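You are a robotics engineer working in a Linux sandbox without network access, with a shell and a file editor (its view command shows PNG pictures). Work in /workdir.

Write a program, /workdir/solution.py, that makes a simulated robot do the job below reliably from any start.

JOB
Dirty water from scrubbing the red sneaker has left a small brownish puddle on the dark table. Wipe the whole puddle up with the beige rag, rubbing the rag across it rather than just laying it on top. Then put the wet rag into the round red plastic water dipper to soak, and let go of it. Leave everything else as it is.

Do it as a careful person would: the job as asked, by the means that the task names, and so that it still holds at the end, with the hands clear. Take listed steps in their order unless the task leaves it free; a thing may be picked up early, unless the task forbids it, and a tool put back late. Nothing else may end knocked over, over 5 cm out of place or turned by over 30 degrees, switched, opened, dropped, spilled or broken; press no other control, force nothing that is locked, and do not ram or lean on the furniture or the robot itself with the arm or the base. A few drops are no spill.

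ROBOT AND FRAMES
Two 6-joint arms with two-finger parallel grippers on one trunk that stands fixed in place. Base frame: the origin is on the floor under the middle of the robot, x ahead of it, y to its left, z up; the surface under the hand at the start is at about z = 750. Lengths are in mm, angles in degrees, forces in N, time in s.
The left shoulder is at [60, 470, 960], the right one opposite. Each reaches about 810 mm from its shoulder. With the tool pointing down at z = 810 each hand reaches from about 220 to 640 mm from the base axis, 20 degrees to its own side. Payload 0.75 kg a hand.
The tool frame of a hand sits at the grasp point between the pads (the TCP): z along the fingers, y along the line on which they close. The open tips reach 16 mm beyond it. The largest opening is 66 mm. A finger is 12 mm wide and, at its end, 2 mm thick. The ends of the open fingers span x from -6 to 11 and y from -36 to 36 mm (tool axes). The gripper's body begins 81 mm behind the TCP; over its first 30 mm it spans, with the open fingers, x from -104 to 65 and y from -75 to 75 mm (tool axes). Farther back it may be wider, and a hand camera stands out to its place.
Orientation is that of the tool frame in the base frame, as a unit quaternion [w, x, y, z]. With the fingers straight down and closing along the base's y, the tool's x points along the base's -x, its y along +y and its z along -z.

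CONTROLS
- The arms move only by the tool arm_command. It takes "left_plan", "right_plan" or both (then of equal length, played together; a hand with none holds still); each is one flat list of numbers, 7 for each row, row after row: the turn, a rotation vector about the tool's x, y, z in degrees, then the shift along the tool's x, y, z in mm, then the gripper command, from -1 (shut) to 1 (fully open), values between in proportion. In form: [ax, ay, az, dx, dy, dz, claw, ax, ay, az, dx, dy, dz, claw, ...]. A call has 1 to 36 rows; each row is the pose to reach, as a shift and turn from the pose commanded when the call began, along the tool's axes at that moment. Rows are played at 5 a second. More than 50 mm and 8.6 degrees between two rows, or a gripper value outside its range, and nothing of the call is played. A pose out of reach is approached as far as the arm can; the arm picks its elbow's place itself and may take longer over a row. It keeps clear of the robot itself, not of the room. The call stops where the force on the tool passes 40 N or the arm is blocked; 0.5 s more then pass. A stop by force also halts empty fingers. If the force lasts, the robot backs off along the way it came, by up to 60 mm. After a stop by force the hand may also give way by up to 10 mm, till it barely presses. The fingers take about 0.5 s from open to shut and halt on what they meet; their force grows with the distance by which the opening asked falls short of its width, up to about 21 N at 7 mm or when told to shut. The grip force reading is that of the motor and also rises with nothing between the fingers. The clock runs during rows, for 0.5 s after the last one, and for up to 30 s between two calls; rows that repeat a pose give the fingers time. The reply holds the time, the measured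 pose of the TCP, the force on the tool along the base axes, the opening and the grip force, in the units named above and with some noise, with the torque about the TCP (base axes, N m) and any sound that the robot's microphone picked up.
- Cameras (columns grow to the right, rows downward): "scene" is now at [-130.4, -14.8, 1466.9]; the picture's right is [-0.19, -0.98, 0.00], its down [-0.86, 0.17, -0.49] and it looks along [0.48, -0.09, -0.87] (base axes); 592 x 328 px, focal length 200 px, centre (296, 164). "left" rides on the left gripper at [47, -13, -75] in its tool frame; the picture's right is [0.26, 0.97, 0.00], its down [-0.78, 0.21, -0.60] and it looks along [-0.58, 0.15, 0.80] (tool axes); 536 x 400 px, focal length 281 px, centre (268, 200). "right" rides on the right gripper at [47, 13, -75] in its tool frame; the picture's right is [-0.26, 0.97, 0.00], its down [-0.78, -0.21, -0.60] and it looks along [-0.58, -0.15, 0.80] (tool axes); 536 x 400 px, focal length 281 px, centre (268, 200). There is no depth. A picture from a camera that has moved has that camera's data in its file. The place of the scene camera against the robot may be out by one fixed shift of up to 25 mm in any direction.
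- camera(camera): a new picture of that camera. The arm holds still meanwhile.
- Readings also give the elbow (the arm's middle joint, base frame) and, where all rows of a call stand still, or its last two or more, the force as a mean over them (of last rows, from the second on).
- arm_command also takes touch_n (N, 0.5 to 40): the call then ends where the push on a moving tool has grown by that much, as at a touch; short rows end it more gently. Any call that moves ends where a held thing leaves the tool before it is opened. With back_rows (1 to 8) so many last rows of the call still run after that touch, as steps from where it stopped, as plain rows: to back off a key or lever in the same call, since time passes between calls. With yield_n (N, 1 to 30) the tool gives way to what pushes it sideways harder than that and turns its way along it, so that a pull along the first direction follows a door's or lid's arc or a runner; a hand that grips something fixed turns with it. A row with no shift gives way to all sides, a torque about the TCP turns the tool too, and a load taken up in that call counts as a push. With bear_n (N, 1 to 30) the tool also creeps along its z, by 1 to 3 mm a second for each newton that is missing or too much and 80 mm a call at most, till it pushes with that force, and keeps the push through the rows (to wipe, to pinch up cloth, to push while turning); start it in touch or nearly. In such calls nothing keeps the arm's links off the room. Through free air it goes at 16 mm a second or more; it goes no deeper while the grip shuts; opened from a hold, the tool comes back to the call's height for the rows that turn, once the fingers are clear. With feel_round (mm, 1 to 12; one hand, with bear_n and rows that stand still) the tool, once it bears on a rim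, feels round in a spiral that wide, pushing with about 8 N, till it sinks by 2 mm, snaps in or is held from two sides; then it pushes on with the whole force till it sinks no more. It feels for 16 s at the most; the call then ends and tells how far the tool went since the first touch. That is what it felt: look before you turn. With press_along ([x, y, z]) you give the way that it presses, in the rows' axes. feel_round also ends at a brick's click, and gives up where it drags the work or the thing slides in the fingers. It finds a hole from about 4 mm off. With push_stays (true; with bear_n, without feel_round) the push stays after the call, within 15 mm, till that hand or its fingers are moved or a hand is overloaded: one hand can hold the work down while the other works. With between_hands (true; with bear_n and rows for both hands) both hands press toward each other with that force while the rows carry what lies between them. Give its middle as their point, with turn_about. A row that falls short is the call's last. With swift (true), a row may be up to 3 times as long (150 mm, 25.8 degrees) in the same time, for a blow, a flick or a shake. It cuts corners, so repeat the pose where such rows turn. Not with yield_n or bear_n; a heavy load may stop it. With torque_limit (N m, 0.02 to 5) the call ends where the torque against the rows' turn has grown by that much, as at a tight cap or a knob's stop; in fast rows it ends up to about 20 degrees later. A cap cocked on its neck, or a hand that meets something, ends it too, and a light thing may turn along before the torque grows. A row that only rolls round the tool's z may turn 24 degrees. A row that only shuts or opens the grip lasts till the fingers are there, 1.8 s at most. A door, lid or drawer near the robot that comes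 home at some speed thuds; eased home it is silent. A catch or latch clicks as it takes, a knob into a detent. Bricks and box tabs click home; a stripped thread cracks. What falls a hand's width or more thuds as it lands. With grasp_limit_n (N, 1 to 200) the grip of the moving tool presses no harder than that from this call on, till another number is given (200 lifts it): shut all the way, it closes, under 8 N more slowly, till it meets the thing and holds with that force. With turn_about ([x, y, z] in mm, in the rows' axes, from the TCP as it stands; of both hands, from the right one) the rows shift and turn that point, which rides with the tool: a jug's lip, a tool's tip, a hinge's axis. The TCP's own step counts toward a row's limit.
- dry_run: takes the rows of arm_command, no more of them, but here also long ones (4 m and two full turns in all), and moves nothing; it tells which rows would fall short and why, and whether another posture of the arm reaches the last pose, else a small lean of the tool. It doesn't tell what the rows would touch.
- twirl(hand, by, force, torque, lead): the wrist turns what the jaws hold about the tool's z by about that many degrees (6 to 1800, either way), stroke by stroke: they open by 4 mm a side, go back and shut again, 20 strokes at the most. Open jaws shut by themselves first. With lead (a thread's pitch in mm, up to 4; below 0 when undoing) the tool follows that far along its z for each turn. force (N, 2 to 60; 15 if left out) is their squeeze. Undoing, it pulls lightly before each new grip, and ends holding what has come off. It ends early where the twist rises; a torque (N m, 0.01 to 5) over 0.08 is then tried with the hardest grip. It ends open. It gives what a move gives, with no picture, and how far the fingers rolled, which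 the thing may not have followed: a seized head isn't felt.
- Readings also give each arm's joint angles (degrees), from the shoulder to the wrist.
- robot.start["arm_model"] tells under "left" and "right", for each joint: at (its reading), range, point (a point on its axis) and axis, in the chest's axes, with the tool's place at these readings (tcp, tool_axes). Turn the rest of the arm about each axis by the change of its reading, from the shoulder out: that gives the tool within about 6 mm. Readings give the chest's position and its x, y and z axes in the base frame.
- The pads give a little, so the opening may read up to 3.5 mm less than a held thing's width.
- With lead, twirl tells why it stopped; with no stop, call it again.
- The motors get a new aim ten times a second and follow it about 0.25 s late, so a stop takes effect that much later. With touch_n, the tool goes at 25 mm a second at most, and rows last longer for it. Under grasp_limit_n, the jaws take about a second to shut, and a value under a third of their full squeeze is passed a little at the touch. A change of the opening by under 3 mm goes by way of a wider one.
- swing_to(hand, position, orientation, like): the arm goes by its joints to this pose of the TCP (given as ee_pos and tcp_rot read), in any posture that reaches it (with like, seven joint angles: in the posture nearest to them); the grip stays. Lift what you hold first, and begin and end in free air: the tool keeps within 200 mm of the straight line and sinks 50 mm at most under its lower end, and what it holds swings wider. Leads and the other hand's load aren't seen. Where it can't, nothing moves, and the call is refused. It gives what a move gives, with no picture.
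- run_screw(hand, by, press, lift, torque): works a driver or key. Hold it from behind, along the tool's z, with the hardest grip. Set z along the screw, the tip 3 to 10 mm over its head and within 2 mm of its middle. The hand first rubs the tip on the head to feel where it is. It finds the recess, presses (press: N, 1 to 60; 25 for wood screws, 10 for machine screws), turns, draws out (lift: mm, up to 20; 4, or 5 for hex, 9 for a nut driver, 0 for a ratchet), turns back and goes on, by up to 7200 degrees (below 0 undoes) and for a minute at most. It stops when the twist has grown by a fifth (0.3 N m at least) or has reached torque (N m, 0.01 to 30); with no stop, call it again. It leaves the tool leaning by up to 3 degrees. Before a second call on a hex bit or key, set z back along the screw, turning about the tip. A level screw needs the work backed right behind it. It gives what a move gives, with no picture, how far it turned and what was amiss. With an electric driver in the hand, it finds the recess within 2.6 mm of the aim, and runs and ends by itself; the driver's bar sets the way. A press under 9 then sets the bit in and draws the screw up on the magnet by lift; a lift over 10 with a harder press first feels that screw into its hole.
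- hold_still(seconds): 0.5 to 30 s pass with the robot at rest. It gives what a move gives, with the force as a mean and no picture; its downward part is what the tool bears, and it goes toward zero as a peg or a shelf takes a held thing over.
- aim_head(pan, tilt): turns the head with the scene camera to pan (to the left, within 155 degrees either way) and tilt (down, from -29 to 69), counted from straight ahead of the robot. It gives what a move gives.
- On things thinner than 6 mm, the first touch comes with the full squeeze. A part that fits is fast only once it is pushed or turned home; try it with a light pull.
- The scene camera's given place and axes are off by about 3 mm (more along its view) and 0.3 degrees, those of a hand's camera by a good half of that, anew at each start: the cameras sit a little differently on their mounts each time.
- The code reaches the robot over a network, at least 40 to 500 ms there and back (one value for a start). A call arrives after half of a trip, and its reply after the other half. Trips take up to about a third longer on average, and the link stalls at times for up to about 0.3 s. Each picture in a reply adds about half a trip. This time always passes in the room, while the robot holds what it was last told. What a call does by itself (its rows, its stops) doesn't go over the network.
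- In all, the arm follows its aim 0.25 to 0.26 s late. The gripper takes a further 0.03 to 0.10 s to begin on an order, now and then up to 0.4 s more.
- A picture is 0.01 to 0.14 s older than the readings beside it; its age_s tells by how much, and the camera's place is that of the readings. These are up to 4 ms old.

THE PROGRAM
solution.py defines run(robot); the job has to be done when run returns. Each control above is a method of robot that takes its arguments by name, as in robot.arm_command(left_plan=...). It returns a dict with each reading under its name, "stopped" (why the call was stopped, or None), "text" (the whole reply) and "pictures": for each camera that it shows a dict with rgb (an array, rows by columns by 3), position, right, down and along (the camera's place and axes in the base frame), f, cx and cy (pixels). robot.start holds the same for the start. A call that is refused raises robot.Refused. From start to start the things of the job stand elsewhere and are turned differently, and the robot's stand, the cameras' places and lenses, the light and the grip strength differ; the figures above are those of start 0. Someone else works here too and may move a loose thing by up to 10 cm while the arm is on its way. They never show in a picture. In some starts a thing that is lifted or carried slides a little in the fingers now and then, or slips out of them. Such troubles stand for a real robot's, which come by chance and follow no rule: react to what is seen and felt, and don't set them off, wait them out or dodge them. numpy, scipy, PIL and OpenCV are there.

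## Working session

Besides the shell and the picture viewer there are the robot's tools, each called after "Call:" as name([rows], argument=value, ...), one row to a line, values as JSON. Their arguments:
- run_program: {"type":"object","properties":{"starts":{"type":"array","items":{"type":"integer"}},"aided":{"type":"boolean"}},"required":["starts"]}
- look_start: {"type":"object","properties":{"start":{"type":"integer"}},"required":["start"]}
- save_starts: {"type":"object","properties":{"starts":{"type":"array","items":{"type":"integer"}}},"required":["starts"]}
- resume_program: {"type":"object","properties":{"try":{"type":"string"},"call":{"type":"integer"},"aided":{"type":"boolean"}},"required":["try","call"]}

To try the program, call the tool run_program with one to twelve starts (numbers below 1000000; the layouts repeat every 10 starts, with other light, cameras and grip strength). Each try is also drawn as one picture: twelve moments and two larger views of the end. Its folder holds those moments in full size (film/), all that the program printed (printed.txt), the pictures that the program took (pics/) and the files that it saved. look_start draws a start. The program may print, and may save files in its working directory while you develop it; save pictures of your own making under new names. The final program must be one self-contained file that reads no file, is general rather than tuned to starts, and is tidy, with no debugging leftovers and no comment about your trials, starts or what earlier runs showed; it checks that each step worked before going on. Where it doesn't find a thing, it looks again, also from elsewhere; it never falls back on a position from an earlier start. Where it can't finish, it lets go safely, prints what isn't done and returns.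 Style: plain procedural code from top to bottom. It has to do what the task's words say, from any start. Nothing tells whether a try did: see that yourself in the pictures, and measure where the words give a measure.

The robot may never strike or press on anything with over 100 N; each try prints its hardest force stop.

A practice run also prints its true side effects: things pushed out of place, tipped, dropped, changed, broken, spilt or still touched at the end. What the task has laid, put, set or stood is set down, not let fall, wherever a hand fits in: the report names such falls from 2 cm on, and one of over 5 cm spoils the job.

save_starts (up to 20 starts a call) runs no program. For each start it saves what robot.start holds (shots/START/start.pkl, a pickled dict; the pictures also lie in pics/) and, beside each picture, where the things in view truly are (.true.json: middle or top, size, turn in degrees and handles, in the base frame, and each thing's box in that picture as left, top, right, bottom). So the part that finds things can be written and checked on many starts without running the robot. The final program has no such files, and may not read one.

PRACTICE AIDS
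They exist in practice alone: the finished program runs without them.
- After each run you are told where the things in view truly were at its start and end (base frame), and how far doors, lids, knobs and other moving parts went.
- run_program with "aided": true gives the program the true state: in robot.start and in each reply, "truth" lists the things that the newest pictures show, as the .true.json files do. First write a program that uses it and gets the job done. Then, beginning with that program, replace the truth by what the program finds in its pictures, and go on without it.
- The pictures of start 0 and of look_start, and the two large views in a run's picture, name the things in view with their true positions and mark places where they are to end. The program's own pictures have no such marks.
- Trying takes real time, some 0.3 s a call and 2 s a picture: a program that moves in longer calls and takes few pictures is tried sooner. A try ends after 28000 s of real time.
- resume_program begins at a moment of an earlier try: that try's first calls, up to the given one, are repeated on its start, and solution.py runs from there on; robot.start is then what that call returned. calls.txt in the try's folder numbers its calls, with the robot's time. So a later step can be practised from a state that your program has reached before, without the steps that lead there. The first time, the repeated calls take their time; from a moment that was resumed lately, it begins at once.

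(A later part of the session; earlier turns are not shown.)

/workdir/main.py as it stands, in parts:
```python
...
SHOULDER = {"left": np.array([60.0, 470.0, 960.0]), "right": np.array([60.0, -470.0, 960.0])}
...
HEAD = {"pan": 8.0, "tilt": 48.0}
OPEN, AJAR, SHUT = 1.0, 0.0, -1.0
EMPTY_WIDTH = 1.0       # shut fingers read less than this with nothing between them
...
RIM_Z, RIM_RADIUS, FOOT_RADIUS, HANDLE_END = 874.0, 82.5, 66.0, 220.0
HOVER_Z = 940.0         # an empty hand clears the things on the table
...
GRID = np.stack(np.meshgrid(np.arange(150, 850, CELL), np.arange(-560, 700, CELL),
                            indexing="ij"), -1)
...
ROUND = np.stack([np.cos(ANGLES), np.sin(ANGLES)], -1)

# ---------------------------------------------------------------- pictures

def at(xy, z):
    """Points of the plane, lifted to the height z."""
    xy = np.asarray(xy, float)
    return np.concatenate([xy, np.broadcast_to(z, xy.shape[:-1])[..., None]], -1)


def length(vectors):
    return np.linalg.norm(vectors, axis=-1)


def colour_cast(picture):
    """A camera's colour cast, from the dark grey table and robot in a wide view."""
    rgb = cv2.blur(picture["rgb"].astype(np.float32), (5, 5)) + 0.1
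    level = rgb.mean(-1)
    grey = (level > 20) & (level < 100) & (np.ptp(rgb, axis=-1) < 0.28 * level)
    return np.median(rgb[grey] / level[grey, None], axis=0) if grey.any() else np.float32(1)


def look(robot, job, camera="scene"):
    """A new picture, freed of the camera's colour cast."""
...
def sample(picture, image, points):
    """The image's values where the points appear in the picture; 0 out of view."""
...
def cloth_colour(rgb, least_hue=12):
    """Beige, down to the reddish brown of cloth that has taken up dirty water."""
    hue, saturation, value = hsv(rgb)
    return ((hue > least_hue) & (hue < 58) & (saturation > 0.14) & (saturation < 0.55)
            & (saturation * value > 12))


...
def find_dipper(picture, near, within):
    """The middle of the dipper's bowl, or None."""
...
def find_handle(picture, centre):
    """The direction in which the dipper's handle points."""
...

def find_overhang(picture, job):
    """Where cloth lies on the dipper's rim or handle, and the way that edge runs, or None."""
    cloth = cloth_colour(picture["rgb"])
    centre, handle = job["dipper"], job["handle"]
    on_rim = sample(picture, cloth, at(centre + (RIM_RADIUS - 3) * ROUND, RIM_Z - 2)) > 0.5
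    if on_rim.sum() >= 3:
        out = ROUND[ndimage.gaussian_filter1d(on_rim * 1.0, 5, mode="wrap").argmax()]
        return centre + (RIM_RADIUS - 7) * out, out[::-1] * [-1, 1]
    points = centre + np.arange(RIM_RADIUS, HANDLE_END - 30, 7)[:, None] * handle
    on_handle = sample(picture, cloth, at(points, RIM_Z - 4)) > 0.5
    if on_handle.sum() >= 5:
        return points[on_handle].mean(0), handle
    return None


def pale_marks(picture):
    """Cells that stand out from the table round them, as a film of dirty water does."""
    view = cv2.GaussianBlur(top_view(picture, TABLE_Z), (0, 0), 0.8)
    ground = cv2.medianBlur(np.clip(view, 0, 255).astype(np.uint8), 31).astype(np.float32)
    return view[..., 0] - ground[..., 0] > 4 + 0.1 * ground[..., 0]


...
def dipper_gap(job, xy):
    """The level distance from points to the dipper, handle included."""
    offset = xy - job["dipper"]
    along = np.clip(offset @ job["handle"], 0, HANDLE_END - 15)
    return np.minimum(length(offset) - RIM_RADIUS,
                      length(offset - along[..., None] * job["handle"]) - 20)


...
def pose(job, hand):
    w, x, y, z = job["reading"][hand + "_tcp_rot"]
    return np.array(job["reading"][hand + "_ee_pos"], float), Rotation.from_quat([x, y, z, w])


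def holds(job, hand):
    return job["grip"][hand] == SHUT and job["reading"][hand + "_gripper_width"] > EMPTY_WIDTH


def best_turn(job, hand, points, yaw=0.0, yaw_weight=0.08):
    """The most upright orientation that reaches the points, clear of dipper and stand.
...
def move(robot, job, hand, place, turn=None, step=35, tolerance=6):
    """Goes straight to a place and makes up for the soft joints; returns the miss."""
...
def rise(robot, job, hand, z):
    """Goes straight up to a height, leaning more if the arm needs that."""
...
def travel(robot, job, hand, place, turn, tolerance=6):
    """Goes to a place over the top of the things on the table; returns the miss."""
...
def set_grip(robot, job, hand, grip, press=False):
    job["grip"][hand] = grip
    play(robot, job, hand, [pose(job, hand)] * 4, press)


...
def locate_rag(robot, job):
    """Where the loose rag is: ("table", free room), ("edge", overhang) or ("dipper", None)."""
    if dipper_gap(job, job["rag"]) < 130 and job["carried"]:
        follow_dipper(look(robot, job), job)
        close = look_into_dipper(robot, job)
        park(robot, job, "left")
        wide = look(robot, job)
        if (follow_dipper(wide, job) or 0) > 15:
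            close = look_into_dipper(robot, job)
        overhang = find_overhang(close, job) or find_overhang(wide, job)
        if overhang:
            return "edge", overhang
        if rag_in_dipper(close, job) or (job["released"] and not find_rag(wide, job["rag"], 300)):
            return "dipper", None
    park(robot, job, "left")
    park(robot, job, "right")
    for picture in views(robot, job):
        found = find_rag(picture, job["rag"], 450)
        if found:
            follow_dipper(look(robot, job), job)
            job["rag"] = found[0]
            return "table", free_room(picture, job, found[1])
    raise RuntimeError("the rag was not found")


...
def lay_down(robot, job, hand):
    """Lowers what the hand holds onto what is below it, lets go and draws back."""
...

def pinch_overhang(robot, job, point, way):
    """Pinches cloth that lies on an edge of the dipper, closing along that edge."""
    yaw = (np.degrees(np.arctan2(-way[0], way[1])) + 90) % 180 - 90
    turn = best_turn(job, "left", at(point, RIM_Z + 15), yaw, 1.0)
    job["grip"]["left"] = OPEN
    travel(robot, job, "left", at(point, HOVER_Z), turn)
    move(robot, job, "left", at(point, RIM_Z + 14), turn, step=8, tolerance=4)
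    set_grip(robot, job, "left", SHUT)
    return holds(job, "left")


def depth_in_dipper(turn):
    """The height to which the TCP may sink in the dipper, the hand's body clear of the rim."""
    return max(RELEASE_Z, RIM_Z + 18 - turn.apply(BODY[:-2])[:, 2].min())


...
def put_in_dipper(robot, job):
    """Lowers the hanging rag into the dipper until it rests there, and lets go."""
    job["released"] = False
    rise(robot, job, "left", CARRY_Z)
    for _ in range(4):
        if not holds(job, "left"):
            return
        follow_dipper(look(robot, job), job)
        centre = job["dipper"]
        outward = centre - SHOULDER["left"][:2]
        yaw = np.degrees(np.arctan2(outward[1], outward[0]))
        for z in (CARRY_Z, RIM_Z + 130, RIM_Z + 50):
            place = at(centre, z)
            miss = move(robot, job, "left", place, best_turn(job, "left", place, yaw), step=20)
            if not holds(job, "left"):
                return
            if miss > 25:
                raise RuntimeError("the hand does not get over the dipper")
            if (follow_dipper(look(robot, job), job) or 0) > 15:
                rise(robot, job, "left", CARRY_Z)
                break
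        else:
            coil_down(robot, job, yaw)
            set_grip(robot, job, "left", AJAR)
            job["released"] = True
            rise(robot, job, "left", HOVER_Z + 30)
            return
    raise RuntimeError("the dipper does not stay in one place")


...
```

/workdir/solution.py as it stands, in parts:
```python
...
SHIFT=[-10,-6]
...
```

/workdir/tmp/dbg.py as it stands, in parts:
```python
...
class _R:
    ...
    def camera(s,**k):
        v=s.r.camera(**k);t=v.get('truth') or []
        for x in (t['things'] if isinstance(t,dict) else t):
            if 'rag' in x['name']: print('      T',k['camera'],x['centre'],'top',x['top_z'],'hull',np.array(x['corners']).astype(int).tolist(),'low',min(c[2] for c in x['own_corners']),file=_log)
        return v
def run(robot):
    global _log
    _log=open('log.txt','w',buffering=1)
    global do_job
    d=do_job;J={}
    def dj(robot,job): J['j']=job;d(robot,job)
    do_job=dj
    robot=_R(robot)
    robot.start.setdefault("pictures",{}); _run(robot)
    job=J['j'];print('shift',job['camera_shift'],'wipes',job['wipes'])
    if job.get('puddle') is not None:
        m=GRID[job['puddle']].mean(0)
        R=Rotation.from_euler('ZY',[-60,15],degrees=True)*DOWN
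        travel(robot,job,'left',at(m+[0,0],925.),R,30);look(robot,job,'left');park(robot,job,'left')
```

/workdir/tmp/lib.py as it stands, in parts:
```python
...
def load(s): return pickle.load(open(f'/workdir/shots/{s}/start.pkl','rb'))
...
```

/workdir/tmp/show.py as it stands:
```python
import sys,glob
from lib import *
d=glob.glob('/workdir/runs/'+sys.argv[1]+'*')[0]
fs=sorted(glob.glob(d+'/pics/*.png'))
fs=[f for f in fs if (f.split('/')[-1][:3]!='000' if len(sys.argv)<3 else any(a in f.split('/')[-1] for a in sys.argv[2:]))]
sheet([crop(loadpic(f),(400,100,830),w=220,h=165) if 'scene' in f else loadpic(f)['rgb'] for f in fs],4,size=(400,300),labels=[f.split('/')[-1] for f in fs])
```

```bash
cd /workdir && cat runs/008_start1/log.txt | cut -c1-220; cat runs/007_start4/log.txt | cut -c1-220; cat runs/006_start4/log.txt | cut -c1-200
```

```text
      T scene [345.0, 152.0, 1047.0] top 1138.0 hull [[425, 153, 1015], [322, 216, 974], [268, 144, 1118], [338, 106, 1113]] low 915.0
      T right [344.0, 153.0, 1047.0] top 1138.0 hull [[425, 153, 1015], [323, 218, 975], [268, 146, 1118], [338, 106, 1113]] low 915.0
      T right [345.0, 153.0, 1047.0] top 1138.0 hull [[426, 152, 1015], [325, 218, 975], [268, 147, 1118], [338, 106, 1113]] low 916.0
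      T scene [345.0, 153.0, 1047.0] top 1138.0 hull [[426, 152, 1015], [324, 217, 975], [268, 146, 1118], [311, 102, 1106]] low 916.0
      > find_dipper [471. 346.]
      > find_handle -155
      T scene [345.0, 152.0, 1047.0] top 1138.0 hull [[426, 152, 1015], [325, 216, 974], [268, 146, 1117], [311, 102, 1106]] low 916.0
      > find_dipper [471. 346.]
  60.9 l put_in_dipper/move               n=11 aim=[ 471  346 1080] p=[ 471  346 1076] yaw=-19 lean=1 F=[-14   4 -10] w=5.1  
      T scene [452.0, 355.0, 1034.0] top 1129.0 hull [[525, 329, 998], [464, 419, 962], [378, 376, 1110], [405, 317, 1095]] low 902.0
      > find_dipper [470. 345.]
  62.8 l put_in_dipper/move               n=4 aim=[ 471  346 1004] p=[ 476  347 1008] yaw=-20 lean=0 F=[ 6 -2  5] w=5.1  
  63.7 l put_in_dipper/move               n=1 aim=[ 471  346 1004] p=[472 346 997] yaw=-20 lean=1 F=[14 -4  4] w=5.1  
  64.6 l put_in_dipper/move               n=1 aim=[ 471  346 1004] p=[471 346 997] yaw=-20 lean=1 F=[ 8 -2 -3] w=5.1  
      T scene [453.0, 356.0, 954.0] top 1049.0 hull [[524, 329, 918], [468, 421, 884], [379, 379, 1031], [404, 318, 1015]] low 822.0
      > find_dipper [469. 345.]
  66.5 l put_in_dipper/move               n=4 aim=[471 346 924] p=[472 345 943] yaw=-20 lean=2 F=[3 0 6] w=5.1  
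  67.4 l put_in_dipper/move               n=1 aim=[471 346 924] p=[471 346 924] yaw=-20 lean=1 F=[0 0 5] w=5.1  
      T scene [453.0, 354.0, 881.0] top 975.0 hull [[525, 326, 847], [472, 415, 809], [379, 380, 956], [403, 319, 942]] low 757.0
      > find_dipper [469. 344.]
  72.5 l put_in_dipper/coil_down          n=20 aim=[471 346 826] p=[466 348 822] yaw=-109 lean=1 F=[-14   4   3] w=5.0  
  74.2 l put_in_dipper/set_grip           n=4 aim=[466 348 822] p=[467 348 821] yaw=-110 lean=1 F=[-7  3  5] w=33.1  
  76.1 l put_in_dipper/rise/move          n=6 aim=[467 348 970] p=[468 348 953] yaw=-110 lean=2 F=[ 0  1 -8] w=33.1  
  79.4 l look_into_dipper/travel/move     n=13 aim=[428 359 950] p=[430 358 956] yaw=-20 lean=0 F=[16 -5  1] w=65.8  
      T left [469.0, 366.0, 792.0] top 862.0 hull [[512, 401, 796], [433, 405, 848], [440, 304, 782], [495, 298, 766]] low 764.0
  80.9 l lay_down/rise/move               n=2 aim=[430 358 990] p=[426 359 986] yaw=-20 lean=0 F=[ 1  0 -9] w=65.8  
  82.8 l park/move                        n=6 aim=[ 280  480 1100] p=[ 279  479 1104] yaw=-0 lean=2 F=[11  0  6] w=65.8  
      T scene [380.0, 114.0, 1049.0] top 1104.0 hull [[469, 102, 1020], [362, 179, 1090], [297, 106, 1040], [443, 60, 978]] low 964.0
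      T right [380.0, 114.0, 1048.0] top 1103.0 hull [[468, 103, 1019], [362, 179, 1090], [296, 107, 1041], [442, 60, 977]] low 964.0
      T right [380.0, 114.0, 1048.0] top 1103.0 hull [[468, 103, 1019], [362, 179, 1090], [295, 108, 1041], [442, 60, 977]] low 964.0
      T scene [380.0, 114.0, 1048.0] top 1103.0 hull [[469, 103, 1019], [362, 179, 1090], [295, 107, 1040], [443, 60, 976]] low 963.0
      > find_dipper [595. 357.]
      > find_handle 115
      T scene [380.0, 114.0, 1048.0] top 1102.0 hull [[469, 104, 1018], [362, 179, 1089], [295, 107, 1040], [443, 61, 976]] low 963.0
      > find_dipper [595. 357.]
 114.2 l put_in_dipper/move               n=16 aim=[ 595  357 1080] p=[ 594  356 1074] yaw=-11 lean=19 F=[-24   5 -10] w=7.9  
      T scene [593.0, 354.0, 1035.0] top 1090.0 hull [[674, 355, 970], [670, 403, 1016], [529, 387, 1068], [523, 305, 1013]] low 955.0
      > find_dipper [595. 356.]
 116.6 l put_in_dipper/move               n=4 aim=[ 595  357 1004] p=[ 596  357 1009] yaw=-10 lean=11 F=[-10   4  -2] w=7.9  
      T scene [592.0, 354.0, 968.0] top 1023.0 hull [[667, 354, 896], [668, 403, 941], [530, 385, 1008], [528, 301, 950]] low 887.0
      > find_dipper [593. 355.]
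 119.2 l put_in_dipper/move               n=5 aim=[595 357 924] p=[596 357 925] yaw=-10 lean=2 F=[-7  1  1] w=7.8  
      T scene [589.0, 354.0, 889.0] top 942.0 hull [[658, 344, 868], [673, 392, 891], [537, 390, 931], [519, 304, 878]] low 805.0
      > find_dipper [593. 355.]
 124.8 l put_in_dipper/coil_down          n=20 aim=[595 357 826] p=[592 359 818] yaw=-99 lean=1 F=[-19   5   0] w=7.3  
 125.9 l put_in_dipper/coil_down/move     n=1 aim=[595 357 826] p=[596 356 824] yaw=-100 lean=0 F=[-20   5  -2] w=7.3  
 127.9 l put_in_dipper/set_grip           n=4 aim=[596 356 824] p=[597 356 826] yaw=-101 lean=0 F=[-12   3  -1] w=33.0  
 130.0 l put_in_dipper/rise/move          n=6 aim=[597 356 970] p=[596 357 950] yaw=-81 lean=15 F=[-3  1 -9] w=33.0  
 133.1 l look_into_dipper/travel/move     n=11 aim=[551 366 950] p=[554 365 958] yaw=-10 lean=1 F=[24 -5  1] w=66.0  
      T left [594.0, 357.0, 791.0] top 834.0 hull [[658, 349, 793], [577, 407, 814], [535, 323, 818], [617, 287, 782]] low 756.0
 135.0 l lay_down/rise/move               n=2 aim=[554 365 990] p=[550 365 984] yaw=-10 lean=0 F=[-2  1 -9] w=66.0  
 137.6 l park/move                        n=8 aim=[ 280  480 1100] p=[ 281  479 1110] yaw=-0 lean=2 F=[10 -1  8] w=66.0  
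   3.9 l survey/park/move                 n=8 aim=[ 280  480 1100] p=[ 284  480 1098] yaw=-0 lean=1 F=[11  0  9] w=66.2  
   6.8 r survey/park/move                 n=10 aim=[ 280 -400 1100] p=[ 283 -400 1095] yaw=-0 lean=1 F=[10  3  6] w=65.9  
      T scene [342.0, -172.0, 767.0] top 798.0 hull [[442, -192, 770], [384, -113, 764], [255, -149, 759], [262, -275, 759]] low 752.0
      > find_dipper [564. 338.]
      > find_handle 115
  10.4 l survey/look_into_dipper/travel/move n=9 aim=[520 349 950] p=[513 350 953] yaw=-10 lean=0 F=[-17   5  -4] w=66.2  
      T left [342.0, -172.0, 767.0] top 798.0 hull [[442, -192, 770], [384, -113, 764], [255, -149, 759], [262, -275, 759]] low 752.0
      > find_dipper [595. 356.]
  12.4 l survey/park/rise/move            n=2 aim=[513 350 990] p=[516 349 980] yaw=-10 lean=1 F=[-10   2  -7] w=66.2  
  14.9 l survey/park/move                 n=8 aim=[ 280  480 1100] p=[ 283  481 1100] yaw=-0 lean=1 F=[11  0  7] w=66.2  
      T scene [342.0, -172.0, 767.0] top 798.0 hull [[442, -192, 770], [384, -113, 764], [255, -149, 759], [262, -275, 759]] low 752.0
      > find_dipper [564. 338.]
      T scene [342.0, -172.0, 767.0] top 798.0 hull [[442, -192, 770], [384, -113, 764], [255, -149, 759], [262, -275, 759]] low 752.0
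      > find_puddle (array([307., 119.]), np.float64(4725.0))
      T scene [342.0, -172.0, 767.0] top 798.0 hull [[442, -192, 770], [384, -113, 764], [255, -149, 759], [262, -275, 759]] low 752.0
      > find_rag (array([ 338., -159.]), np.float64(28675.0))
      T scene [342.0, -172.0, 767.0] top 798.0 hull [[442, -192, 770], [384, -113, 764], [255, -149, 759], [262, -275, 759]] low 752.0
      > find_dipper [595. 356.]
      > locate_rag table
  20.3 r slide_rag_over/pinch_rag/travel/move n=9 aim=[ 338 -159  940] p=[ 332 -162  947] yaw=0 lean=0 F=[-8 -9 -1] w=65.9  
      T scene [342.0, -172.0, 767.0] top 798.0 hull [[442, -192, 770], [384, -113, 764], [255, -149, 759], [262, -275, 759]] low 752.0
      > find_rag (array([ 338., -159.]), np.float64(28218.75))
  22.9 r slide_rag_over/pinch_rag/move    n=5 aim=[ 338 -159  835] p=[ 343 -151  840] yaw=0 lean=1 F=[1 2 6] w=65.9  
  24.0 r slide_rag_over/pinch_rag/move    n=1 aim=[ 338 -159  835] p=[ 339 -157  833] yaw=0 lean=0 F=[3 4 4] w=65.9  
  25.8 r slide_rag_over/pinch_rag/move    n=4 aim=[ 338 -159  785] p=[ 338 -161  788] yaw=-0 lean=0 F=[2 2 5] w=65.9  
  27.9 r slide_rag_over/pinch_rag/bear_down n=5 aim=[ 338 -161  788] p=[ 338 -161  777] yaw=-0 lean=0 F=[1 1 5] w=65.9  
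  29.9 r slide_rag_over/pinch_rag/bear_down n=5 aim=[ 338 -161  777] p=[ 340 -160  771] yaw=-0 lean=1 F=[ 3  2 11] w=65.8  
      T right [341.0, -171.0, 764.0] top 796.0 hull [[443, -192, 770], [382, -112, 765], [249, -152, 756], [264, -282, 758]] low 752.0
  33.5 r slide_rag_over/pinch_rag/set_grip n=4 aim=[ 340 -160  771] p=[ 339 -159  771] yaw=-0 lean=1 F=[0 4 9] w=8.7  
  35.1 r slide_rag_over/move              n=3 aim=[ 339 -159  810] p=[ 332 -166  789] yaw=-0 lean=2 F=[  1   2 -10] w=8.3  
  36.9 r slide_rag_over/move              n=4 aim=[ 320 -110  800] p=[ 325 -110  815] yaw=-0 lean=1 F=[ -9 -12   2] w=8.2  
  38.2 r slide_rag_over/move              n=2 aim=[ 320 -110  800] p=[ 320 -110  802] yaw=-0 lean=0 F=[-6 -9  4] w=8.2  
  39.6 r lay_down/move                    n=2 aim=[ 320 -110  785] p=[ 321 -108  786] yaw=-0 lean=0 F=[-3 -4  6] w=8.2  
  42.6 r lay_down/set_grip                n=4 aim=[ 321 -108  786] p=[ 321 -108  786] yaw=0 lean=0 F=[1 0 0] w=66.0  
  45.3 r lay_down/rise/move               n=9 aim=[ 321 -108  990] p=[ 318 -110  972] yaw=0 lean=2 F=[ 0  0 -8] w=66.0  
  47.9 r g/locate_rag/park/move           n=8 aim=[ 280 -400 1100] p=[ 284 -400 1102] yaw=0 lean=2 F=[6 3 1] w=66.0  
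      T scene [323.0, -124.0, 765.0] top 799.0 hull [[438, -195, 756], [370, -77, 765], [234, -66, 767], [269, -224, 758]] low 753.0
      > find_rag (array([ 319., -108.]), np.float64(34575.0))
      T scene [323.0, -124.0, 765.0] top 799.0 hull [[438, -195, 756], [370, -77, 765], [234, -66, 767], [269, -224, 758]] low 753.0
      > find_dipper [595. 356.]
      > locate_rag table
  53.8 l pinch_rag/travel/move            n=18 aim=[ 319 -108  940] p=[ 319 -104  934] yaw=-50 lean=27 F=[-9 24 -4] w=66.2  
      T scene [323.0, -124.0, 765.0] top 799.0 hull [[438, -195, 756], [370, -77, 765], [234, -66, 767], [269, -224, 758]] low 753.0
      > find_rag (array([ 311., -106.]), np.float64(25375.0))
  56.3 l pinch_rag/move                   n=4 aim=[ 319 -108  835] p=[ 318 -109  837] yaw=-50 lean=22 F=[-9 22  2] w=66.2  
  58.3 l pinch_rag/move                   n=5 aim=[ 319 -108  785] p=[ 320 -113  788] yaw=-50 lean=23 F=[-1  2  4] w=66.2  
  60.2 l pinch_rag/bear_down              n=5 aim=[ 320 -113  788] p=[ 320 -113  776] yaw=-50 lean=23 F=[ 1 -2  4] w=66.2  
  62.1 l pinch_rag/bear_down              n=5 aim=[ 320 -113  776] p=[ 322 -115  772] yaw=-51 lean=23 F=[-2  1 10] w=66.2  
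      T left [324.0, -123.0, 763.0] top 797.0 hull [[438, -195, 756], [371, -76, 760], [237, -60, 774], [269, -224, 758]] low 753.0
  66.3 l pinch_rag/set_grip               n=4 aim=[ 322 -115  772] p=[ 325 -114  770] yaw=-50 lean=24 F=[-1  2 10] w=8.9  
  98.5 l wipe                             n=142 aim=[250  62 770] p=[259  62 771] yaw=-50 lean=1 F=[ 12 -13   9] w=8.8  
 100.8 l wipe/move                        n=7 aim=[337 119 860] p=[319 124 836] yaw=-50 lean=3 F=[-3  2 -9] w=8.7  
 104.1 l wipe/move                        n=11 aim=[ 387  119 1080] p=[ 386  123 1095] yaw=-50 lean=6 F=[-16  17 -15] w=8.7  
 105.2 l wipe/move                        n=1 aim=[ 387  119 1080] p=[ 388  118 1084] yaw=-50 lean=5 F=[-1  2  2] w=8.7  
      T scene [380.0, 114.0, 1049.0] top 1104.0 hull [[469, 103, 1020], [362, 179, 1090], [297, 106, 1040], [443, 60, 978]] low 964.0
      > find_remnants (np.float64(0.0), '')
      T scene [380.0, 114.0, 1048.0] top 1103.0 hull [[468, 103, 1019], [362, 179, 1090], [296, 107, 1041], [442, 60, 977]] low 964.0
      > find_dipper [595. 357.]
 110.7 l put_in_dipper/move               n=16 aim=[ 595  356 1080] p=[ 594  355 1073] yaw=-11 lean=21 F=[-23   6 -11] w=7.9  
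 111.9 l put_in_dipper/move               n=1 aim=[ 595  356 1080] p=[ 597  356 1075] yaw=-10 lean=22 F=[ 1 -2  0] w=7.9  
      T scene [597.0, 354.0, 1035.0] top 1091.0 hull [[679, 360, 972], [670, 408, 1018], [533, 387, 1065], [536, 298, 1009]] low 955.0
      > find_dipper [595. 356.]
 114.3 l put_in_dipper/move               n=4 aim=[ 595  356 1004] p=[ 596  356 1011] yaw=-10 lean=11 F=[-26   5 -10] w=7.9  
 115.4 l put_in_dipper/move               n=1 aim=[ 595  356 1004] p=[ 596  355 1007] yaw=-10 lean=11 F=[-8  1 -1] w=7.9  
      T scene [592.0, 352.0, 967.0] top 1022.0 hull [[666, 353, 894], [665, 403, 940], [531, 383, 1007], [527, 299, 950]] low 886.0
      > find_dipper [593. 355.]
 118.0 l put_in_dipper/move               n=5 aim=[595 356 924] p=[595 356 927] yaw=-10 lean=2 F=[ 5 -2  7] w=8.0  
      T scene [588.0, 353.0, 891.0] top 944.0 hull [[657, 343, 870], [673, 391, 889], [536, 390, 933], [512, 310, 879]] low 807.0
      > find_dipper [593. 355.]
 121.5 l put_in_dipper/move               n=9 aim=[595 356 826] p=[595 358 824] yaw=-10 lean=0 F=[ 7 -2  5] w=8.0  
 123.5 l put_in_dipper/set_grip           n=4 aim=[595 358 824] p=[595 358 823] yaw=-10 lean=0 F=[ 4 -1  4] w=33.0  
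 125.6 l put_in_dipper/rise/move          n=6 aim=[595 358 970] p=[594 358 942] yaw=-10 lean=3 F=[-4  1 -8] w=33.0  
 126.9 l put_in_dipper/rise/move          n=2 aim=[595 358 970] p=[594 358 972] yaw=-10 lean=6 F=[11 -2 -2] w=33.0  
 128.8 l lay_down/set_grip                n=4 aim=[594 358 972] p=[594 358 974] yaw=-10 lean=6 F=[ 0 -1 -6] w=65.8  
      T scene [582.0, 352.0, 796.0] top 886.0 hull [[650, 379, 808], [545, 390, 842], [525, 305, 886], [583, 285, 798]] low 757.0
      > find_dipper [595. 356.]
 130.9 l g/locate_rag/look_into_dipper/travel/move n=2 aim=[551 365 950] p=[552 363 953] yaw=-10 lean=1 F=[24 -5  3] w=65.8  
      T left [582.0, 352.0, 796.0] top 886.0 hull [[650, 379, 808], [545, 390, 842], [525, 305, 886], [583, 285, 798]] low 757.0
 132.9 l g/locate_rag/park/rise/move      n=2 aim=[552 363 990] p=[549 363 986] yaw=-10 lean=0 F=[-3 -1 -8] w=65.8  
 135.4 l g/locate_rag/park/move           n=8 aim=[ 280  480 1100] p=[ 284  482 1110] yaw=-0 lean=2 F=[ 9 -1  8] w=65.8  
      T scene [582.0, 352.0, 796.0] top 886.0 hull [[650, 379, 808], [545, 390, 842], [525, 305, 886], [583, 285, 798]] low 757.0
      > find_dipper [595. 356.]
      > find_overhang (array([526.57376208, 324.09232124]), array([ 0.42261826, -0.90630779]))
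      > locate_rag edge
 139.2 l pinch_overhang/travel/move       n=10 aim=[527 324 940] p=[515 327 938] yaw=20 lean=0 F=[-18   7  -4] w=65.8  
 140.4 l pinch_overhang/travel/move       n=1 aim=[527 324 940] p=[528 322 939] yaw=20 lean=0 F=[-20   6  -4] w=65.8  
 142.8 l pinch_overhang/move              n=7 aim=[527 324 888] p=[532 323 893] yaw=20 lean=1 F=[ 5 -3  6] w=65.8  
 143.9 l pinch_overhang/move              n=1 aim=[527 324 888] p=[528 324 886] yaw=20 lean=0 F=[14 -4  7] w=65.8  
 146.0 l pinch_overhang/set_grip          n=4 aim=[528 324 886] p=[526 323 886] yaw=20 lean=0 F=[ 4 -3  5] w=0.1  
 148.2 l lay_down/set_grip                n=4 aim=[526 323 886] p=[526 325 885] yaw=20 lean=0 F=[0 0 3] w=66.0  
 150.2 l lay_down/rise/move               n=5 aim=[526 325 990] p=[526 327 969] yaw=20 lean=3 F=[-3  0 -9] w=66.0  
 151.4 l lay_down/rise/move               n=1 aim=[526 325 990] p=[527 326 989] yaw=20 lean=0 F=[ -3   0 -10] w=66.0  
      T scene [591.0, 359.0, 775.0] top 818.0 hull [[660, 338, 766], [641, 393, 769], [548, 382, 813], [580, 293, 773]] low 756.0
      > find_dipper [601. 360.]
      > find_handle 105
 154.1 l g/locate_rag/look_into_dipper/travel/move n=5 aim=[557 369 950] p=[555 364 970] yaw=-10 lean=2 F=[-19   3  -4] w=66.0  
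 155.2 l g/locate_rag/look_into_dipper/travel/move n=1 aim=[557 369 950] p=[559 369 955] yaw=-10 lean=1 F=[ 4 -2  7] w=66.0  
      T left [591.0, 359.0, 775.0] top 818.0 hull [[660, 338, 766], [641, 393, 769], [548, 382, 813], [580, 293, 773]] low 756.0
 157.2 l g/locate_rag/park/rise/move      n=2 aim=[559 369 990] p=[558 369 982] yaw=-10 lean=0 F=[-20   4  -8] w=66.0  
 160.0 l g/locate_rag/park/move           n=9 aim=[ 280  480 1100] p=[ 282  482 1099] yaw=-0 lean=1 F=[11 -1  6] w=66.0  
      T scene [591.0, 359.0, 775.0] top 818.0 hull [[660, 338, 766], [641, 393, 769], [548, 382, 813], [580, 293, 773]] low 756.0
      > find_dipper [602. 360.]
      > find_overhang None
      > find_overhang None
      > rag_in_dipper False
      > find_rag None
      > locate_rag dipper
 163.9 l travel/move                      n=11 aim=[307 119 980] p=[307 123 977] yaw=-59 lean=1 F=[-9 13 -3] w=66.0  
 165.6 l travel/move                      n=3 aim=[307 119 925] p=[306 115 924] yaw=-60 lean=15 F=[-10  16  -4] w=66.0  
      T left [591.0, 359.0, 775.0] top 818.0 hull [[660, 338, 766], [641, 393, 769], [548, 382, 813], [580, 293, 773]] low 756.0
 167.7 l park/rise/move                   n=3 aim=[306 115 990] p=[304 117 974] yaw=-60 lean=17 F=[ 0  2 -9] w=66.0  
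 170.7 l park/move                        n=10 aim=[ 280  480 1100] p=[ 282  482 1099] yaw=-1 lean=2 F=[ 0  0 -8] w=66.0  
```

```bash
cd /workdir && cp main.py tmp/main_v6.py && python - <<'EOF'
s=open('main.py').read()
old=s[s.index('def find_overhang'):s.index('def pale_marks')]
new='''def find_overhang(pictures, job):
    """Where cloth hangs over the dipper's rim or handle, and the way across it, or None."""
    centre, handle = job["dipper"], job["handle"]
    spots = np.vstack([centre + (RIM_RADIUS + 10) * ROUND,
                       centre + np.arange(RIM_RADIUS, HANDLE_END - 20, 7)[:, None] * handle])
    points = np.array([at(spots, z) for z in RIM_Z + np.arange(-8, 30, 6)])
    cloth = np.all([sample(p, cloth_colour(p["rgb"]), points) > 0.5 for p in pictures], 0).any(0)
    on_rim, on_handle = cloth[:len(ROUND)], cloth[len(ROUND):]
    if on_handle[3:].sum() >= 7:
        return spots[len(ROUND):][on_handle].mean(0), handle[::-1] * [-1, 1]
    if on_rim.sum() >= 4:
        out = ROUND[ndimage.gaussian_filter1d(on_rim * 1.0, 5, mode="wrap").argmax()]
        return centre + (RIM_RADIUS - 5) * out, out
    return None


'''
s=s.replace(old,new)
s=s.replace('overhang = find_overhang(close, job) or find_overhang(wide, job)','overhang = find_overhang([close, wide], job)')
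old=s[s.index('def pinch_overhang'):s.index('def depth_in_dipper')]
new='''def pinch_overhang(robot, job, point, across):
    """Gathers cloth into a fold over the edge that it lies on, and pinches it above that edge."""
    yaw = (np.degrees(np.arctan2(-across[0], across[1])) + 100) % 180 - 100
    turn = best_turn(job, "left", at(point, RIM_Z + 25), yaw, 1.0)
    above = at(point, HOVER_Z)
    job["grip"]["left"] = OPEN
    travel(robot, job, "left", above, best_turn(job, "left", above, yaw, 1.0))
    move(robot, job, "left", at(point, RIM_Z), turn, step=8, tolerance=4)
    set_grip(robot, job, "left", NARROW)
    move(robot, job, "left", at(point, RIM_Z + 21), turn, step=4, tolerance=3)
    set_grip(robot, job, "left", SHUT)
    return holds(job, "left")


'''
s=s.replace(old,new)
s=s.replace('OPEN, AJAR, SHUT = 1.0, 0.0, -1.0','OPEN, AJAR, NARROW, SHUT = 1.0, 0.0, -0.55, -1.0')
s=s.replace('''            job["released"] = True
            rise(robot, job, "left", HOVER_Z + 30)
''','''            job["released"] = True
            move(robot, job, "left", at(centre, RIM_Z + 45), step=20, tolerance=20)
            place = at(centre, HOVER_Z + 30)
            move(robot, job, "left", place, best_turn(job, "left", place, yaw), tolerance=30)
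''')
open('main.py','w').write(s)
EOF
cat > tmp/drop.py <<'EOF'

def survey(robot,job):
    job['cast']={c:colour_cast(robot.camera(camera=c if c!='left' else 'right')['pictures'][c if c!='left' else 'right']) for c in ('scene','left','right')}
    if CAST is not None: job['cast']=CAST
    job['reading']=robot.hold_still(seconds=.5)
    job['camera_shift']=np.array(SHIFT,float)
    p=look(robot,job);job['dipper']=find_dipper(p,[520,250],350);job['handle']=find_handle(p,job['dipper'])
    job['puddle']=length(GRID-PUD)<40;job['table_marks']=job['puddle']&False
    job['wet']=np.zeros(GRID.shape[:2],bool);job['carried']=True;job['room']=dipper_gap(job,GRID)
    job['rag']=job['dipper']
    if DROP is not None:
        job['grip']['left']=SHUT
        place=at(job['dipper']+DROP,DZ)
        o=job['dipper']-SHOULDER['left'][:2]
        travel(robot,job,'left',place,best_turn(job,'left',place,np.degrees(np.arctan2(o[1],o[0]))))
        set_grip(robot,job,'left',AJAR);job['rag']=pose(job,'left')[0][:2]
        lay_down(robot,job,'left')
EOF
cat > tmp/mk.py <<'EOF'
import sys,pickle,numpy as np
sys.path.insert(0,'/workdir');import main
st=int(sys.argv[1]);drop=sys.argv[2];dz=sys.argv[3] if len(sys.argv)>3 else '1080.'
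S={4:([31,18],[307,119]),1:([-10,-6],[262,152])}[st]
cast={k:np.round(main.colour_cast(v),4).tolist() for k,v in pickle.load(open(f'/workdir/shots/{st}/start.pkl','rb'))['pictures'].items()}
open('/workdir/solution.py','w').write(open('/workdir/main.py').read()+open('/workdir/tmp/drop.py').read()+f"SHIFT={S[0]};PUD={S[1]};DROP={drop};DZ={dz};CAST={{k:np.float32(v) for k,v in {cast}.items()}}\n"+open('/workdir/tmp/dbg.py').read().replace("if job.get('puddle') is not None:","if 0:"))
EOF
python tmp/mk.py 4 "[-55,-60]"; tail -50 solution.py | head -12
```

```text
        place=at(job['dipper']+DROP,DZ)
        o=job['dipper']-SHOULDER['left'][:2]
        travel(robot,job,'left',place,best_turn(job,'left',place,np.degrees(np.arctan2(o[1],o[0]))))
        set_grip(robot,job,'left',AJAR);job['rag']=pose(job,'left')[0][:2]
        lay_down(robot,job,'left')
SHIFT=[31, 18];PUD=[307, 119];DROP=[-55,-60];DZ=1080.;CAST={k:np.float32(v) for k,v in {'scene': [1.034600019454956, 1.0023000240325928, 0.9621999859809875], 'right': [1.0219999551773071, 1.0104000568389893, 0.9660999774932861], 'left': [1.041100025177002, 0.9976000189781189, 0.9620000123977661]}.items()}


# ---- practice logging
import sys as _sys
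_run, _play, _look = run, play, look
def play(robot, job, hand, poses, press=False):
```

Call:
resume_program(try="006_start4", call=45, aided=true)

```text
start 4: the program ran to its end; ended at 185 s after 46 calls; force stops 0; side effects: none; picture: runs/009_start4/film.png
truly, at the start (base frame, mm): beige rag middle [342.0, -172.0, 767.0], its own corners [[364.0, -151.0, 752.0], [438.0, -161.0, 760.0], [262.0, -275.0, 759.0], [295.0, -109.0, 753.0]], 41% lying open; red water dipper middle [571.0, 409.0, 812.0], turned 112.0 degrees; black-bristled shoe brush middle [481.0, -130.0, 768.0], turned -108.0 degrees; brass wire brush middle [472.0, -301.0, 760.0], turned -83.0 degrees
truly, at the end (base frame, mm): beige rag middle [592.0, 351.0, 790.0], its own corners [[592.0, 342.0, 817.0], [601.0, 405.0, 770.0], [643.0, 311.0, 758.0], [555.0, 310.0, 756.0]], 19% lying open; red water dipper middle [571.0, 409.0, 812.0], turned 112.0 degrees; right red sneaker middle [435.0, -396.0, 801.0], turned -41.0 degrees; soap pump middle [399.0, -648.0, 912.0], slid to -0.0 (shut 0.0, open 10.0); pump top middle [398.0, -644.0, 823.0], turned -90.0 degrees; blue scrubbing brush middle [289.0, -553.0, 765.0], turned -111.0 degrees; soap pump bottle middle [398.0, -644.0, 813.0], turned -90.0 degrees; clear spray cap middle [492.0, -639.0, 848.0], turned -90.0 degrees; brass wire brush middle [472.0, -301.0, 760.0], turned -83.0 degrees; black detail brush middle [495.0, -324.0, 760.0], turned -85.0 degrees; white spray cap middle [489.0, -682.0, 867.0], turned -102.0 degrees; white cleaner spray middle [492.0, -639.0, 798.0], turned -90.0 degrees; blue-bristled block brush middle [558.0, -317.0, 767.0], turned 170.0 degrees
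truly, parts that move: soap pump slides from 0 (shut) to 10 (open) mm: -0 at the start, -0 to -0 on the way, -0 at the end
Done: the puddle is wiped up and the rag is in the dipper.
shift [31. 18.] wipes 0
```

```bash
cd /workdir && cut -c1-170 runs/009_start4/log.txt | sed 's/hull.*low/low/' | grep -v "find_dipper"; cd tmp && python show.py 009
```

```text
      T scene [380.0, 114.0, 1049.0] top 1104.0 low 964.0
      T right [380.0, 114.0, 1048.0] top 1103.0 low 964.0
      T right [380.0, 114.0, 1048.0] top 1103.0 low 964.0
      T scene [380.0, 114.0, 1048.0] top 1103.0 low 963.0
      > find_handle 115
 112.4 l survey/travel/move               n=10 aim=[ 540  297 1080] p=[ 539  295 1075] yaw=-11 lean=11 F=[-22   8 -10] w=7.8  
 114.3 l survey/set_grip                  n=4 aim=[ 539  295 1075] p=[ 541  295 1077] yaw=-11 lean=11 F=[-23   8 -12] w=32.9  
 116.3 l survey/lay_down/set_grip         n=4 aim=[ 541  295 1077] p=[ 541  295 1076] yaw=-11 lean=11 F=[0 0 3] w=66.0  
      T scene [552.0, 298.0, 824.0] top 889.0 low 753.0
 119.2 l g/locate_rag/look_into_dipper/travel/move n=5 aim=[551 366 950] p=[552 366 955] yaw=-10 lean=1 F=[-6  1  2] w=66.0  
      T left [552.0, 298.0, 824.0] top 889.0 low 753.0
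 121.1 l g/locate_rag/park/rise/move      n=2 aim=[552 366 990] p=[552 366 984] yaw=-10 lean=0 F=[-21   5  -7] w=66.0  
 123.6 l g/locate_rag/park/move           n=8 aim=[ 280  480 1100] p=[ 281  484 1097] yaw=-0 lean=1 F=[ 9 -1  6] w=66.0  
      T scene [552.0, 298.0, 824.0] top 889.0 low 753.0
      > find_overhang (array([540.19922446, 302.19922446]), array([-0.70710678, -0.70710678]))
      > locate_rag edge
 127.6 l pinch_overhang/travel/move       n=11 aim=[540 302 940] p=[535 305 945] yaw=-49 lean=0 F=[-21   8  -4] w=66.0  
 128.7 l pinch_overhang/travel/move       n=1 aim=[540 302 940] p=[541 301 940] yaw=-50 lean=0 F=[-22   8  -5] w=66.0  
 131.5 l pinch_overhang/move              n=9 aim=[540 302 874] p=[544 300 878] yaw=-50 lean=1 F=[ 3 -1  7] w=66.0  
 132.6 l pinch_overhang/move              n=1 aim=[540 302 874] p=[539 300 870] yaw=-50 lean=0 F=[ 7 -4  4] w=66.0  
 133.7 l pinch_overhang/move              n=1 aim=[540 302 874] p=[537 302 870] yaw=-50 lean=1 F=[-19   7  -2] w=66.0  
 136.4 l pinch_overhang/set_grip          n=4 aim=[537 302 870] p=[537 302 870] yaw=-51 lean=1 F=[5 0 1] w=27.2 stopped in row 4 (left hand): the held thing left the tool
 138.8 l pinch_overhang/move              n=7 aim=[540 302 895] p=[538 302 883] yaw=-50 lean=2 F=[-8  2 -8] w=14.9  
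 140.6 l pinch_overhang/move              n=4 aim=[540 302 895] p=[540 301 892] yaw=-50 lean=0 F=[-2  0  1] w=14.6 stopped in row 4 (left hand): the held thing left the t
 147.2 l pinch_overhang/set_grip          n=4 aim=[540 301 892] p=[540 301 892] yaw=-50 lean=0 F=[-1  1  3] w=8.4  
 149.7 l put_in_dipper/rise/move          n=8 aim=[ 540  301 1080] p=[ 541  300 1057] yaw=-50 lean=10 F=[-3  0 -9] w=8.3  
 150.8 l put_in_dipper/rise/move          n=1 aim=[ 540  301 1080] p=[ 539  303 1082] yaw=-50 lean=12 F=[ -3   0 -10] w=8.3  
      T scene [540.0, 298.0, 1019.0] top 1100.0 low 912.0
 153.6 l put_in_dipper/move               n=6 aim=[ 595  357 1080] p=[ 590  355 1093] yaw=-11 lean=21 F=[-15   2 -11] w=8.0  
 154.8 l put_in_dipper/move               n=1 aim=[ 595  357 1080] p=[ 594  358 1090] yaw=-10 lean=21 F=[-14   2  -5] w=8.0  
 155.9 l put_in_dipper/move               n=1 aim=[ 595  357 1080] p=[ 597  358 1084] yaw=-10 lean=21 F=[ 5 -2  8] w=8.0  
      T scene [602.0, 356.0, 1018.0] top 1100.0 low 912.0
 158.3 l put_in_dipper/move               n=4 aim=[ 595  357 1004] p=[ 598  358 1002] yaw=-10 lean=10 F=[-6  0  0] w=8.0  
      T scene [597.0, 355.0, 936.0] top 1016.0 low 828.0
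 160.8 l put_in_dipper/move               n=4 aim=[595 357 924] p=[595 358 923] yaw=-10 lean=2 F=[-7  2  1] w=8.0  
      T scene [594.0, 352.0, 857.0] top 936.0 low 756.0
 166.4 l put_in_dipper/coil_down          n=20 aim=[595 357 826] p=[589 358 821] yaw=-99 lean=1 F=[-22   6  -1] w=7.9  
 168.3 l put_in_dipper/set_grip           n=4 aim=[589 358 821] p=[590 358 821] yaw=-99 lean=1 F=[-5  2  2] w=33.2  
 170.3 l put_in_dipper/move               n=5 aim=[595 357 919] p=[594 356 898] yaw=-99 lean=3 F=[-3  0 -9] w=33.2  
 171.6 l put_in_dipper/move               n=2 aim=[595 357 919] p=[596 356 923] yaw=-100 lean=1 F=[17 -4 -2] w=33.2  
 175.1 l put_in_dipper/move               n=13 aim=[595 357 970] p=[595 359 973] yaw=-10 lean=6 F=[27 -5  5] w=33.2  
 177.2 l lay_down/set_grip                n=4 aim=[595 359 973] p=[596 358 972] yaw=-10 lean=7 F=[27 -5  5] w=66.0  
      T scene [592.0, 351.0, 790.0] top 834.0 low 756.0
 179.3 l g/locate_rag/look_into_dipper/travel/move n=2 aim=[551 366 950] p=[553 366 953] yaw=-10 lean=0 F=[24 -6  3] w=66.0  
      T left [592.0, 351.0, 790.0] top 834.0 low 756.0
 181.3 l g/locate_rag/park/rise/move      n=2 aim=[553 366 990] p=[548 367 985] yaw=-10 lean=1 F=[-3  0 -9] w=66.0  
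 183.9 l g/locate_rag/park/move           n=8 aim=[ 280  480 1100] p=[ 280  476 1108] yaw=-0 lean=2 F=[10 -1  7] w=66.0  
      T scene [592.0, 351.0, 790.0] top 834.0 low 756.0
      > find_overhang None
      > rag_in_dipper True
      > locate_rag dipper
```

View /workdir/tmp/a.png

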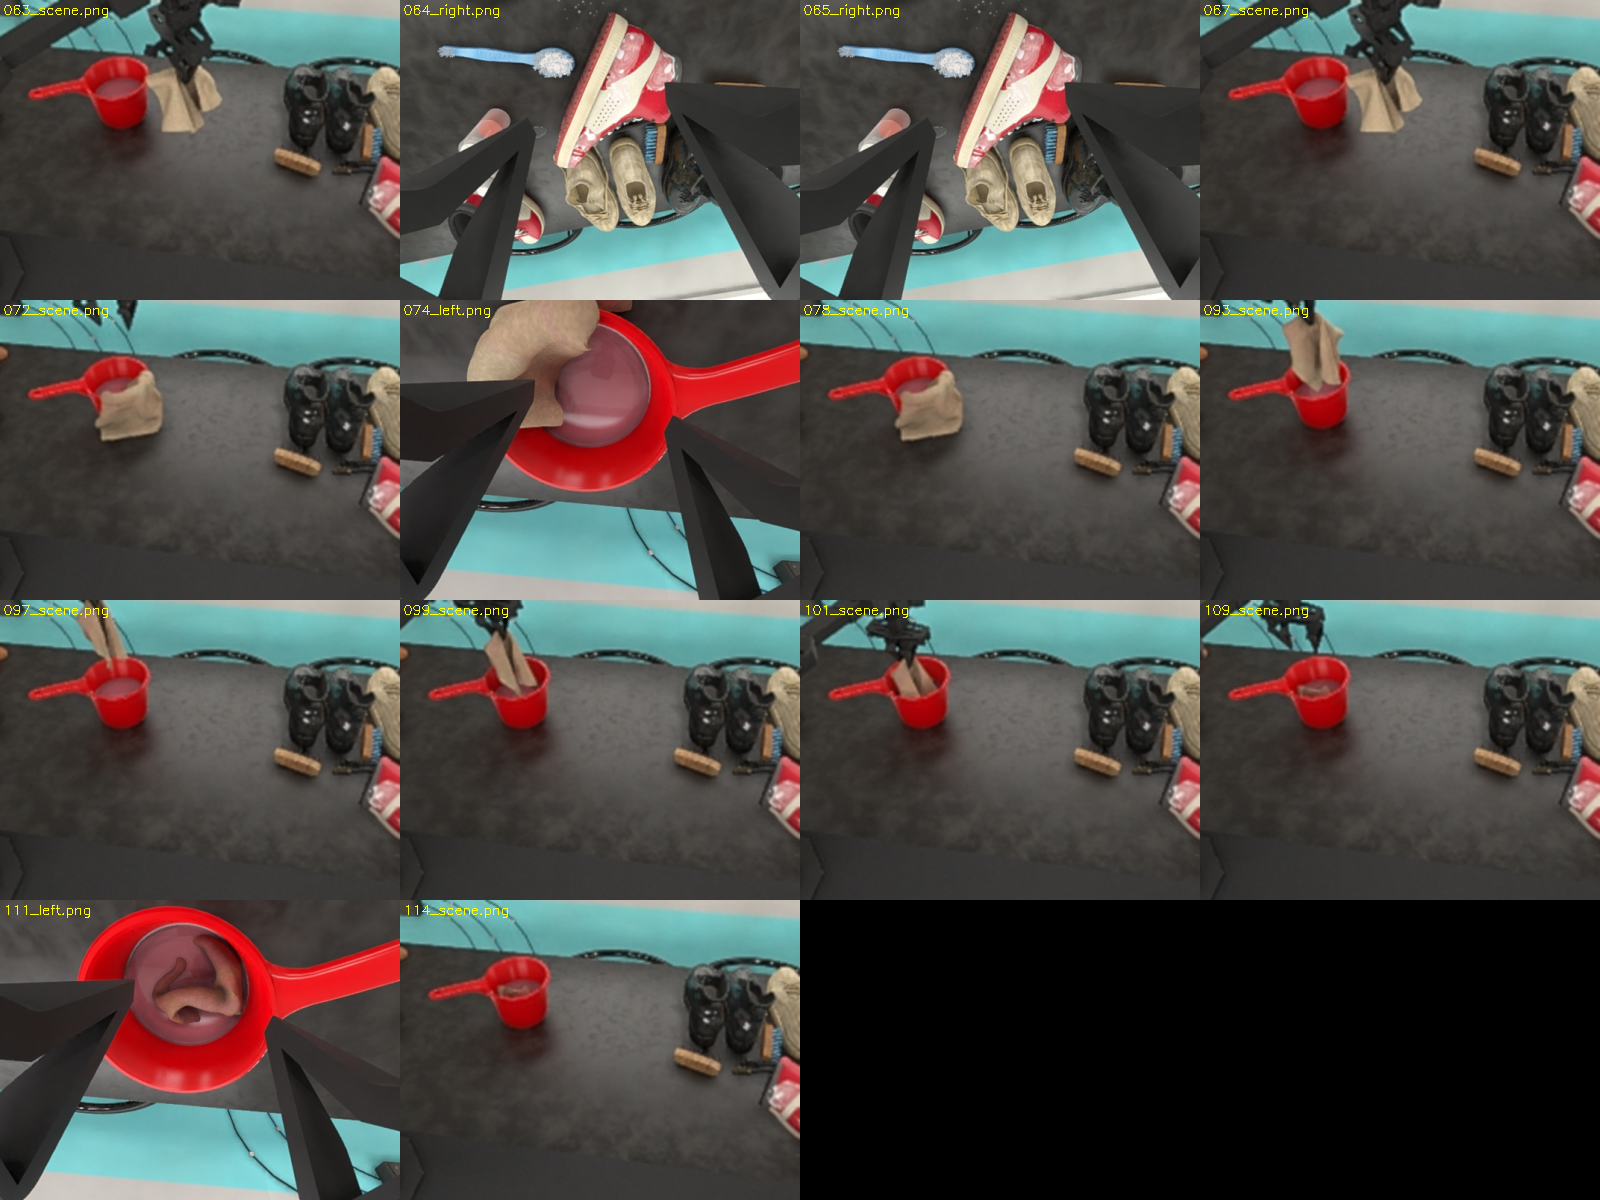

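```bash
cd /workdir && python tmp/mk.py 4 "[-85,-95]"
```

```text
(no output)
```

Call:
resume_program(try="006_start4", call=45, aided=true)

```text
start 4: the program ran to its end; ended at 184 s after 45 calls; force stops 0; side effects: none; picture: runs/010_start4/film.png
truly, at the start (base frame, mm): beige rag middle [342.0, -172.0, 767.0], its own corners [[364.0, -151.0, 752.0], [438.0, -161.0, 760.0], [262.0, -275.0, 759.0], [295.0, -109.0, 753.0]], 41% lying open; red water dipper middle [571.0, 409.0, 812.0], turned 112.0 degrees; black-bristled shoe brush middle [481.0, -130.0, 768.0], turned -108.0 degrees; brass wire brush middle [472.0, -301.0, 760.0], turned -83.0 degrees
truly, at the end (base frame, mm): beige rag middle [602.0, 352.0, 787.0], its own corners [[536.0, 350.0, 783.0], [622.0, 378.0, 757.0], [577.0, 356.0, 798.0], [556.0, 341.0, 756.0]], 19% lying open; red water dipper middle [571.0, 409.0, 812.0], turned 112.0 degrees; right red sneaker middle [435.0, -396.0, 801.0], turned -41.0 degrees; soap pump middle [399.0, -648.0, 912.0], slid to -0.0 (shut 0.0, open 10.0); pump top middle [398.0, -644.0, 823.0], turned -90.0 degrees; blue scrubbing brush middle [289.0, -553.0, 765.0], turned -111.0 degrees; soap pump bottle middle [398.0, -644.0, 813.0], turned -90.0 degrees; clear spray cap middle [492.0, -639.0, 848.0], turned -90.0 degrees; brass wire brush middle [472.0, -301.0, 760.0], turned -83.0 degrees; black detail brush middle [495.0, -324.0, 760.0], turned -85.0 degrees; white spray cap middle [489.0, -682.0, 867.0], turned -102.0 degrees; white cleaner spray middle [492.0, -639.0, 798.0], turned -90.0 degrees; blue-bristled block brush middle [558.0, -317.0, 767.0], turned 170.0 degrees
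truly, parts that move: soap pump slides from 0 (shut) to 10 (open) mm: -0 at the start, -0 to -0 on the way, -0 at the end
Done: the puddle is wiped up and the rag is in the dipper.
shift [31. 18.] wipes 0
```

```bash
cd /workdir && grep find_puddle runs/006_start1/log.txt; python tmp/mk.py 1 "[-110,-68]"
```

```text
      > find_puddle (array([293., 148.]), np.float64(5093.75))
```

Call:
resume_program(try="006_start1", call=27, aided=true)

```text
start 1: the program ran to its end; ended at 115 s after 47 calls; force stops 0; side effects: none; picture: runs/011_start1/film.png
truly, at the start (base frame, mm): beige rag middle [342.0, -122.0, 767.0], its own corners [[364.0, -101.0, 752.0], [438.0, -111.0, 760.0], [262.0, -225.0, 759.0], [295.0, -59.0, 753.0]], 41% lying open; red water dipper middle [467.0, 283.0, 812.0], turned -98.0 degrees; black-bristled shoe brush middle [481.0, -81.0, 768.0], turned -108.0 degrees; brass wire brush middle [472.0, -251.0, 760.0], turned -83.0 degrees; black detail brush middle [495.0, -274.0, 760.0], turned -85.0 degrees; right red sneaker middle [435.0, -347.0, 801.0], turned -41.0 degrees
truly, at the end (base frame, mm): beige rag middle [477.0, 353.0, 784.0], its own corners [[447.0, 331.0, 757.0], [509.0, 301.0, 780.0], [504.0, 361.0, 781.0], [433.0, 393.0, 784.0]], 20% lying open; red water dipper middle [467.0, 283.0, 812.0], turned -98.0 degrees; soap pump middle [399.0, -598.0, 912.0], slid to -0.0 (shut 0.0, open 10.0); pump top middle [398.0, -594.0, 823.0], turned -90.0 degrees; right red sneaker middle [435.0, -347.0, 801.0], turned -41.0 degrees; blue scrubbing brush middle [289.0, -503.0, 765.0], turned -111.0 degrees; soap pump bottle middle [398.0, -594.0, 813.0], turned -90.0 degrees; white cleaner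 spray button middle [492.0, -589.0, 856.0], slid to -0.0 (shut 0.0, open 4.0); clear spray cap middle [492.0, -589.0, 848.0], turned -90.0 degrees; white spray cap middle [489.0, -632.0, 867.0], turned -102.0 degrees; white cleaner spray middle [492.0, -589.0, 798.0], turned -90.0 degrees; brass wire brush middle [472.0, -251.0, 760.0], turned -83.0 degrees; waterproofing spray can middle [489.0, -632.0, 805.0], turned -102.0 degrees; black detail brush middle [495.0, -274.0, 760.0], turned -85.0 degrees; inner lace end middle [597.0, -408.0, 783.0]
truly, parts that move: soap pump slides from 0 (shut) to 10 (open) mm: -0 at the start, -0 to -0 on the way, -0 at the end; white cleaner spray button slides from 0 (shut) to 4 (open) mm: -0 at the start, -0 to -0 on the way, -0 at the end
Done: the puddle is wiped up and the rag is in the dipper.
shift [-10.  -6.] wipes 0
```

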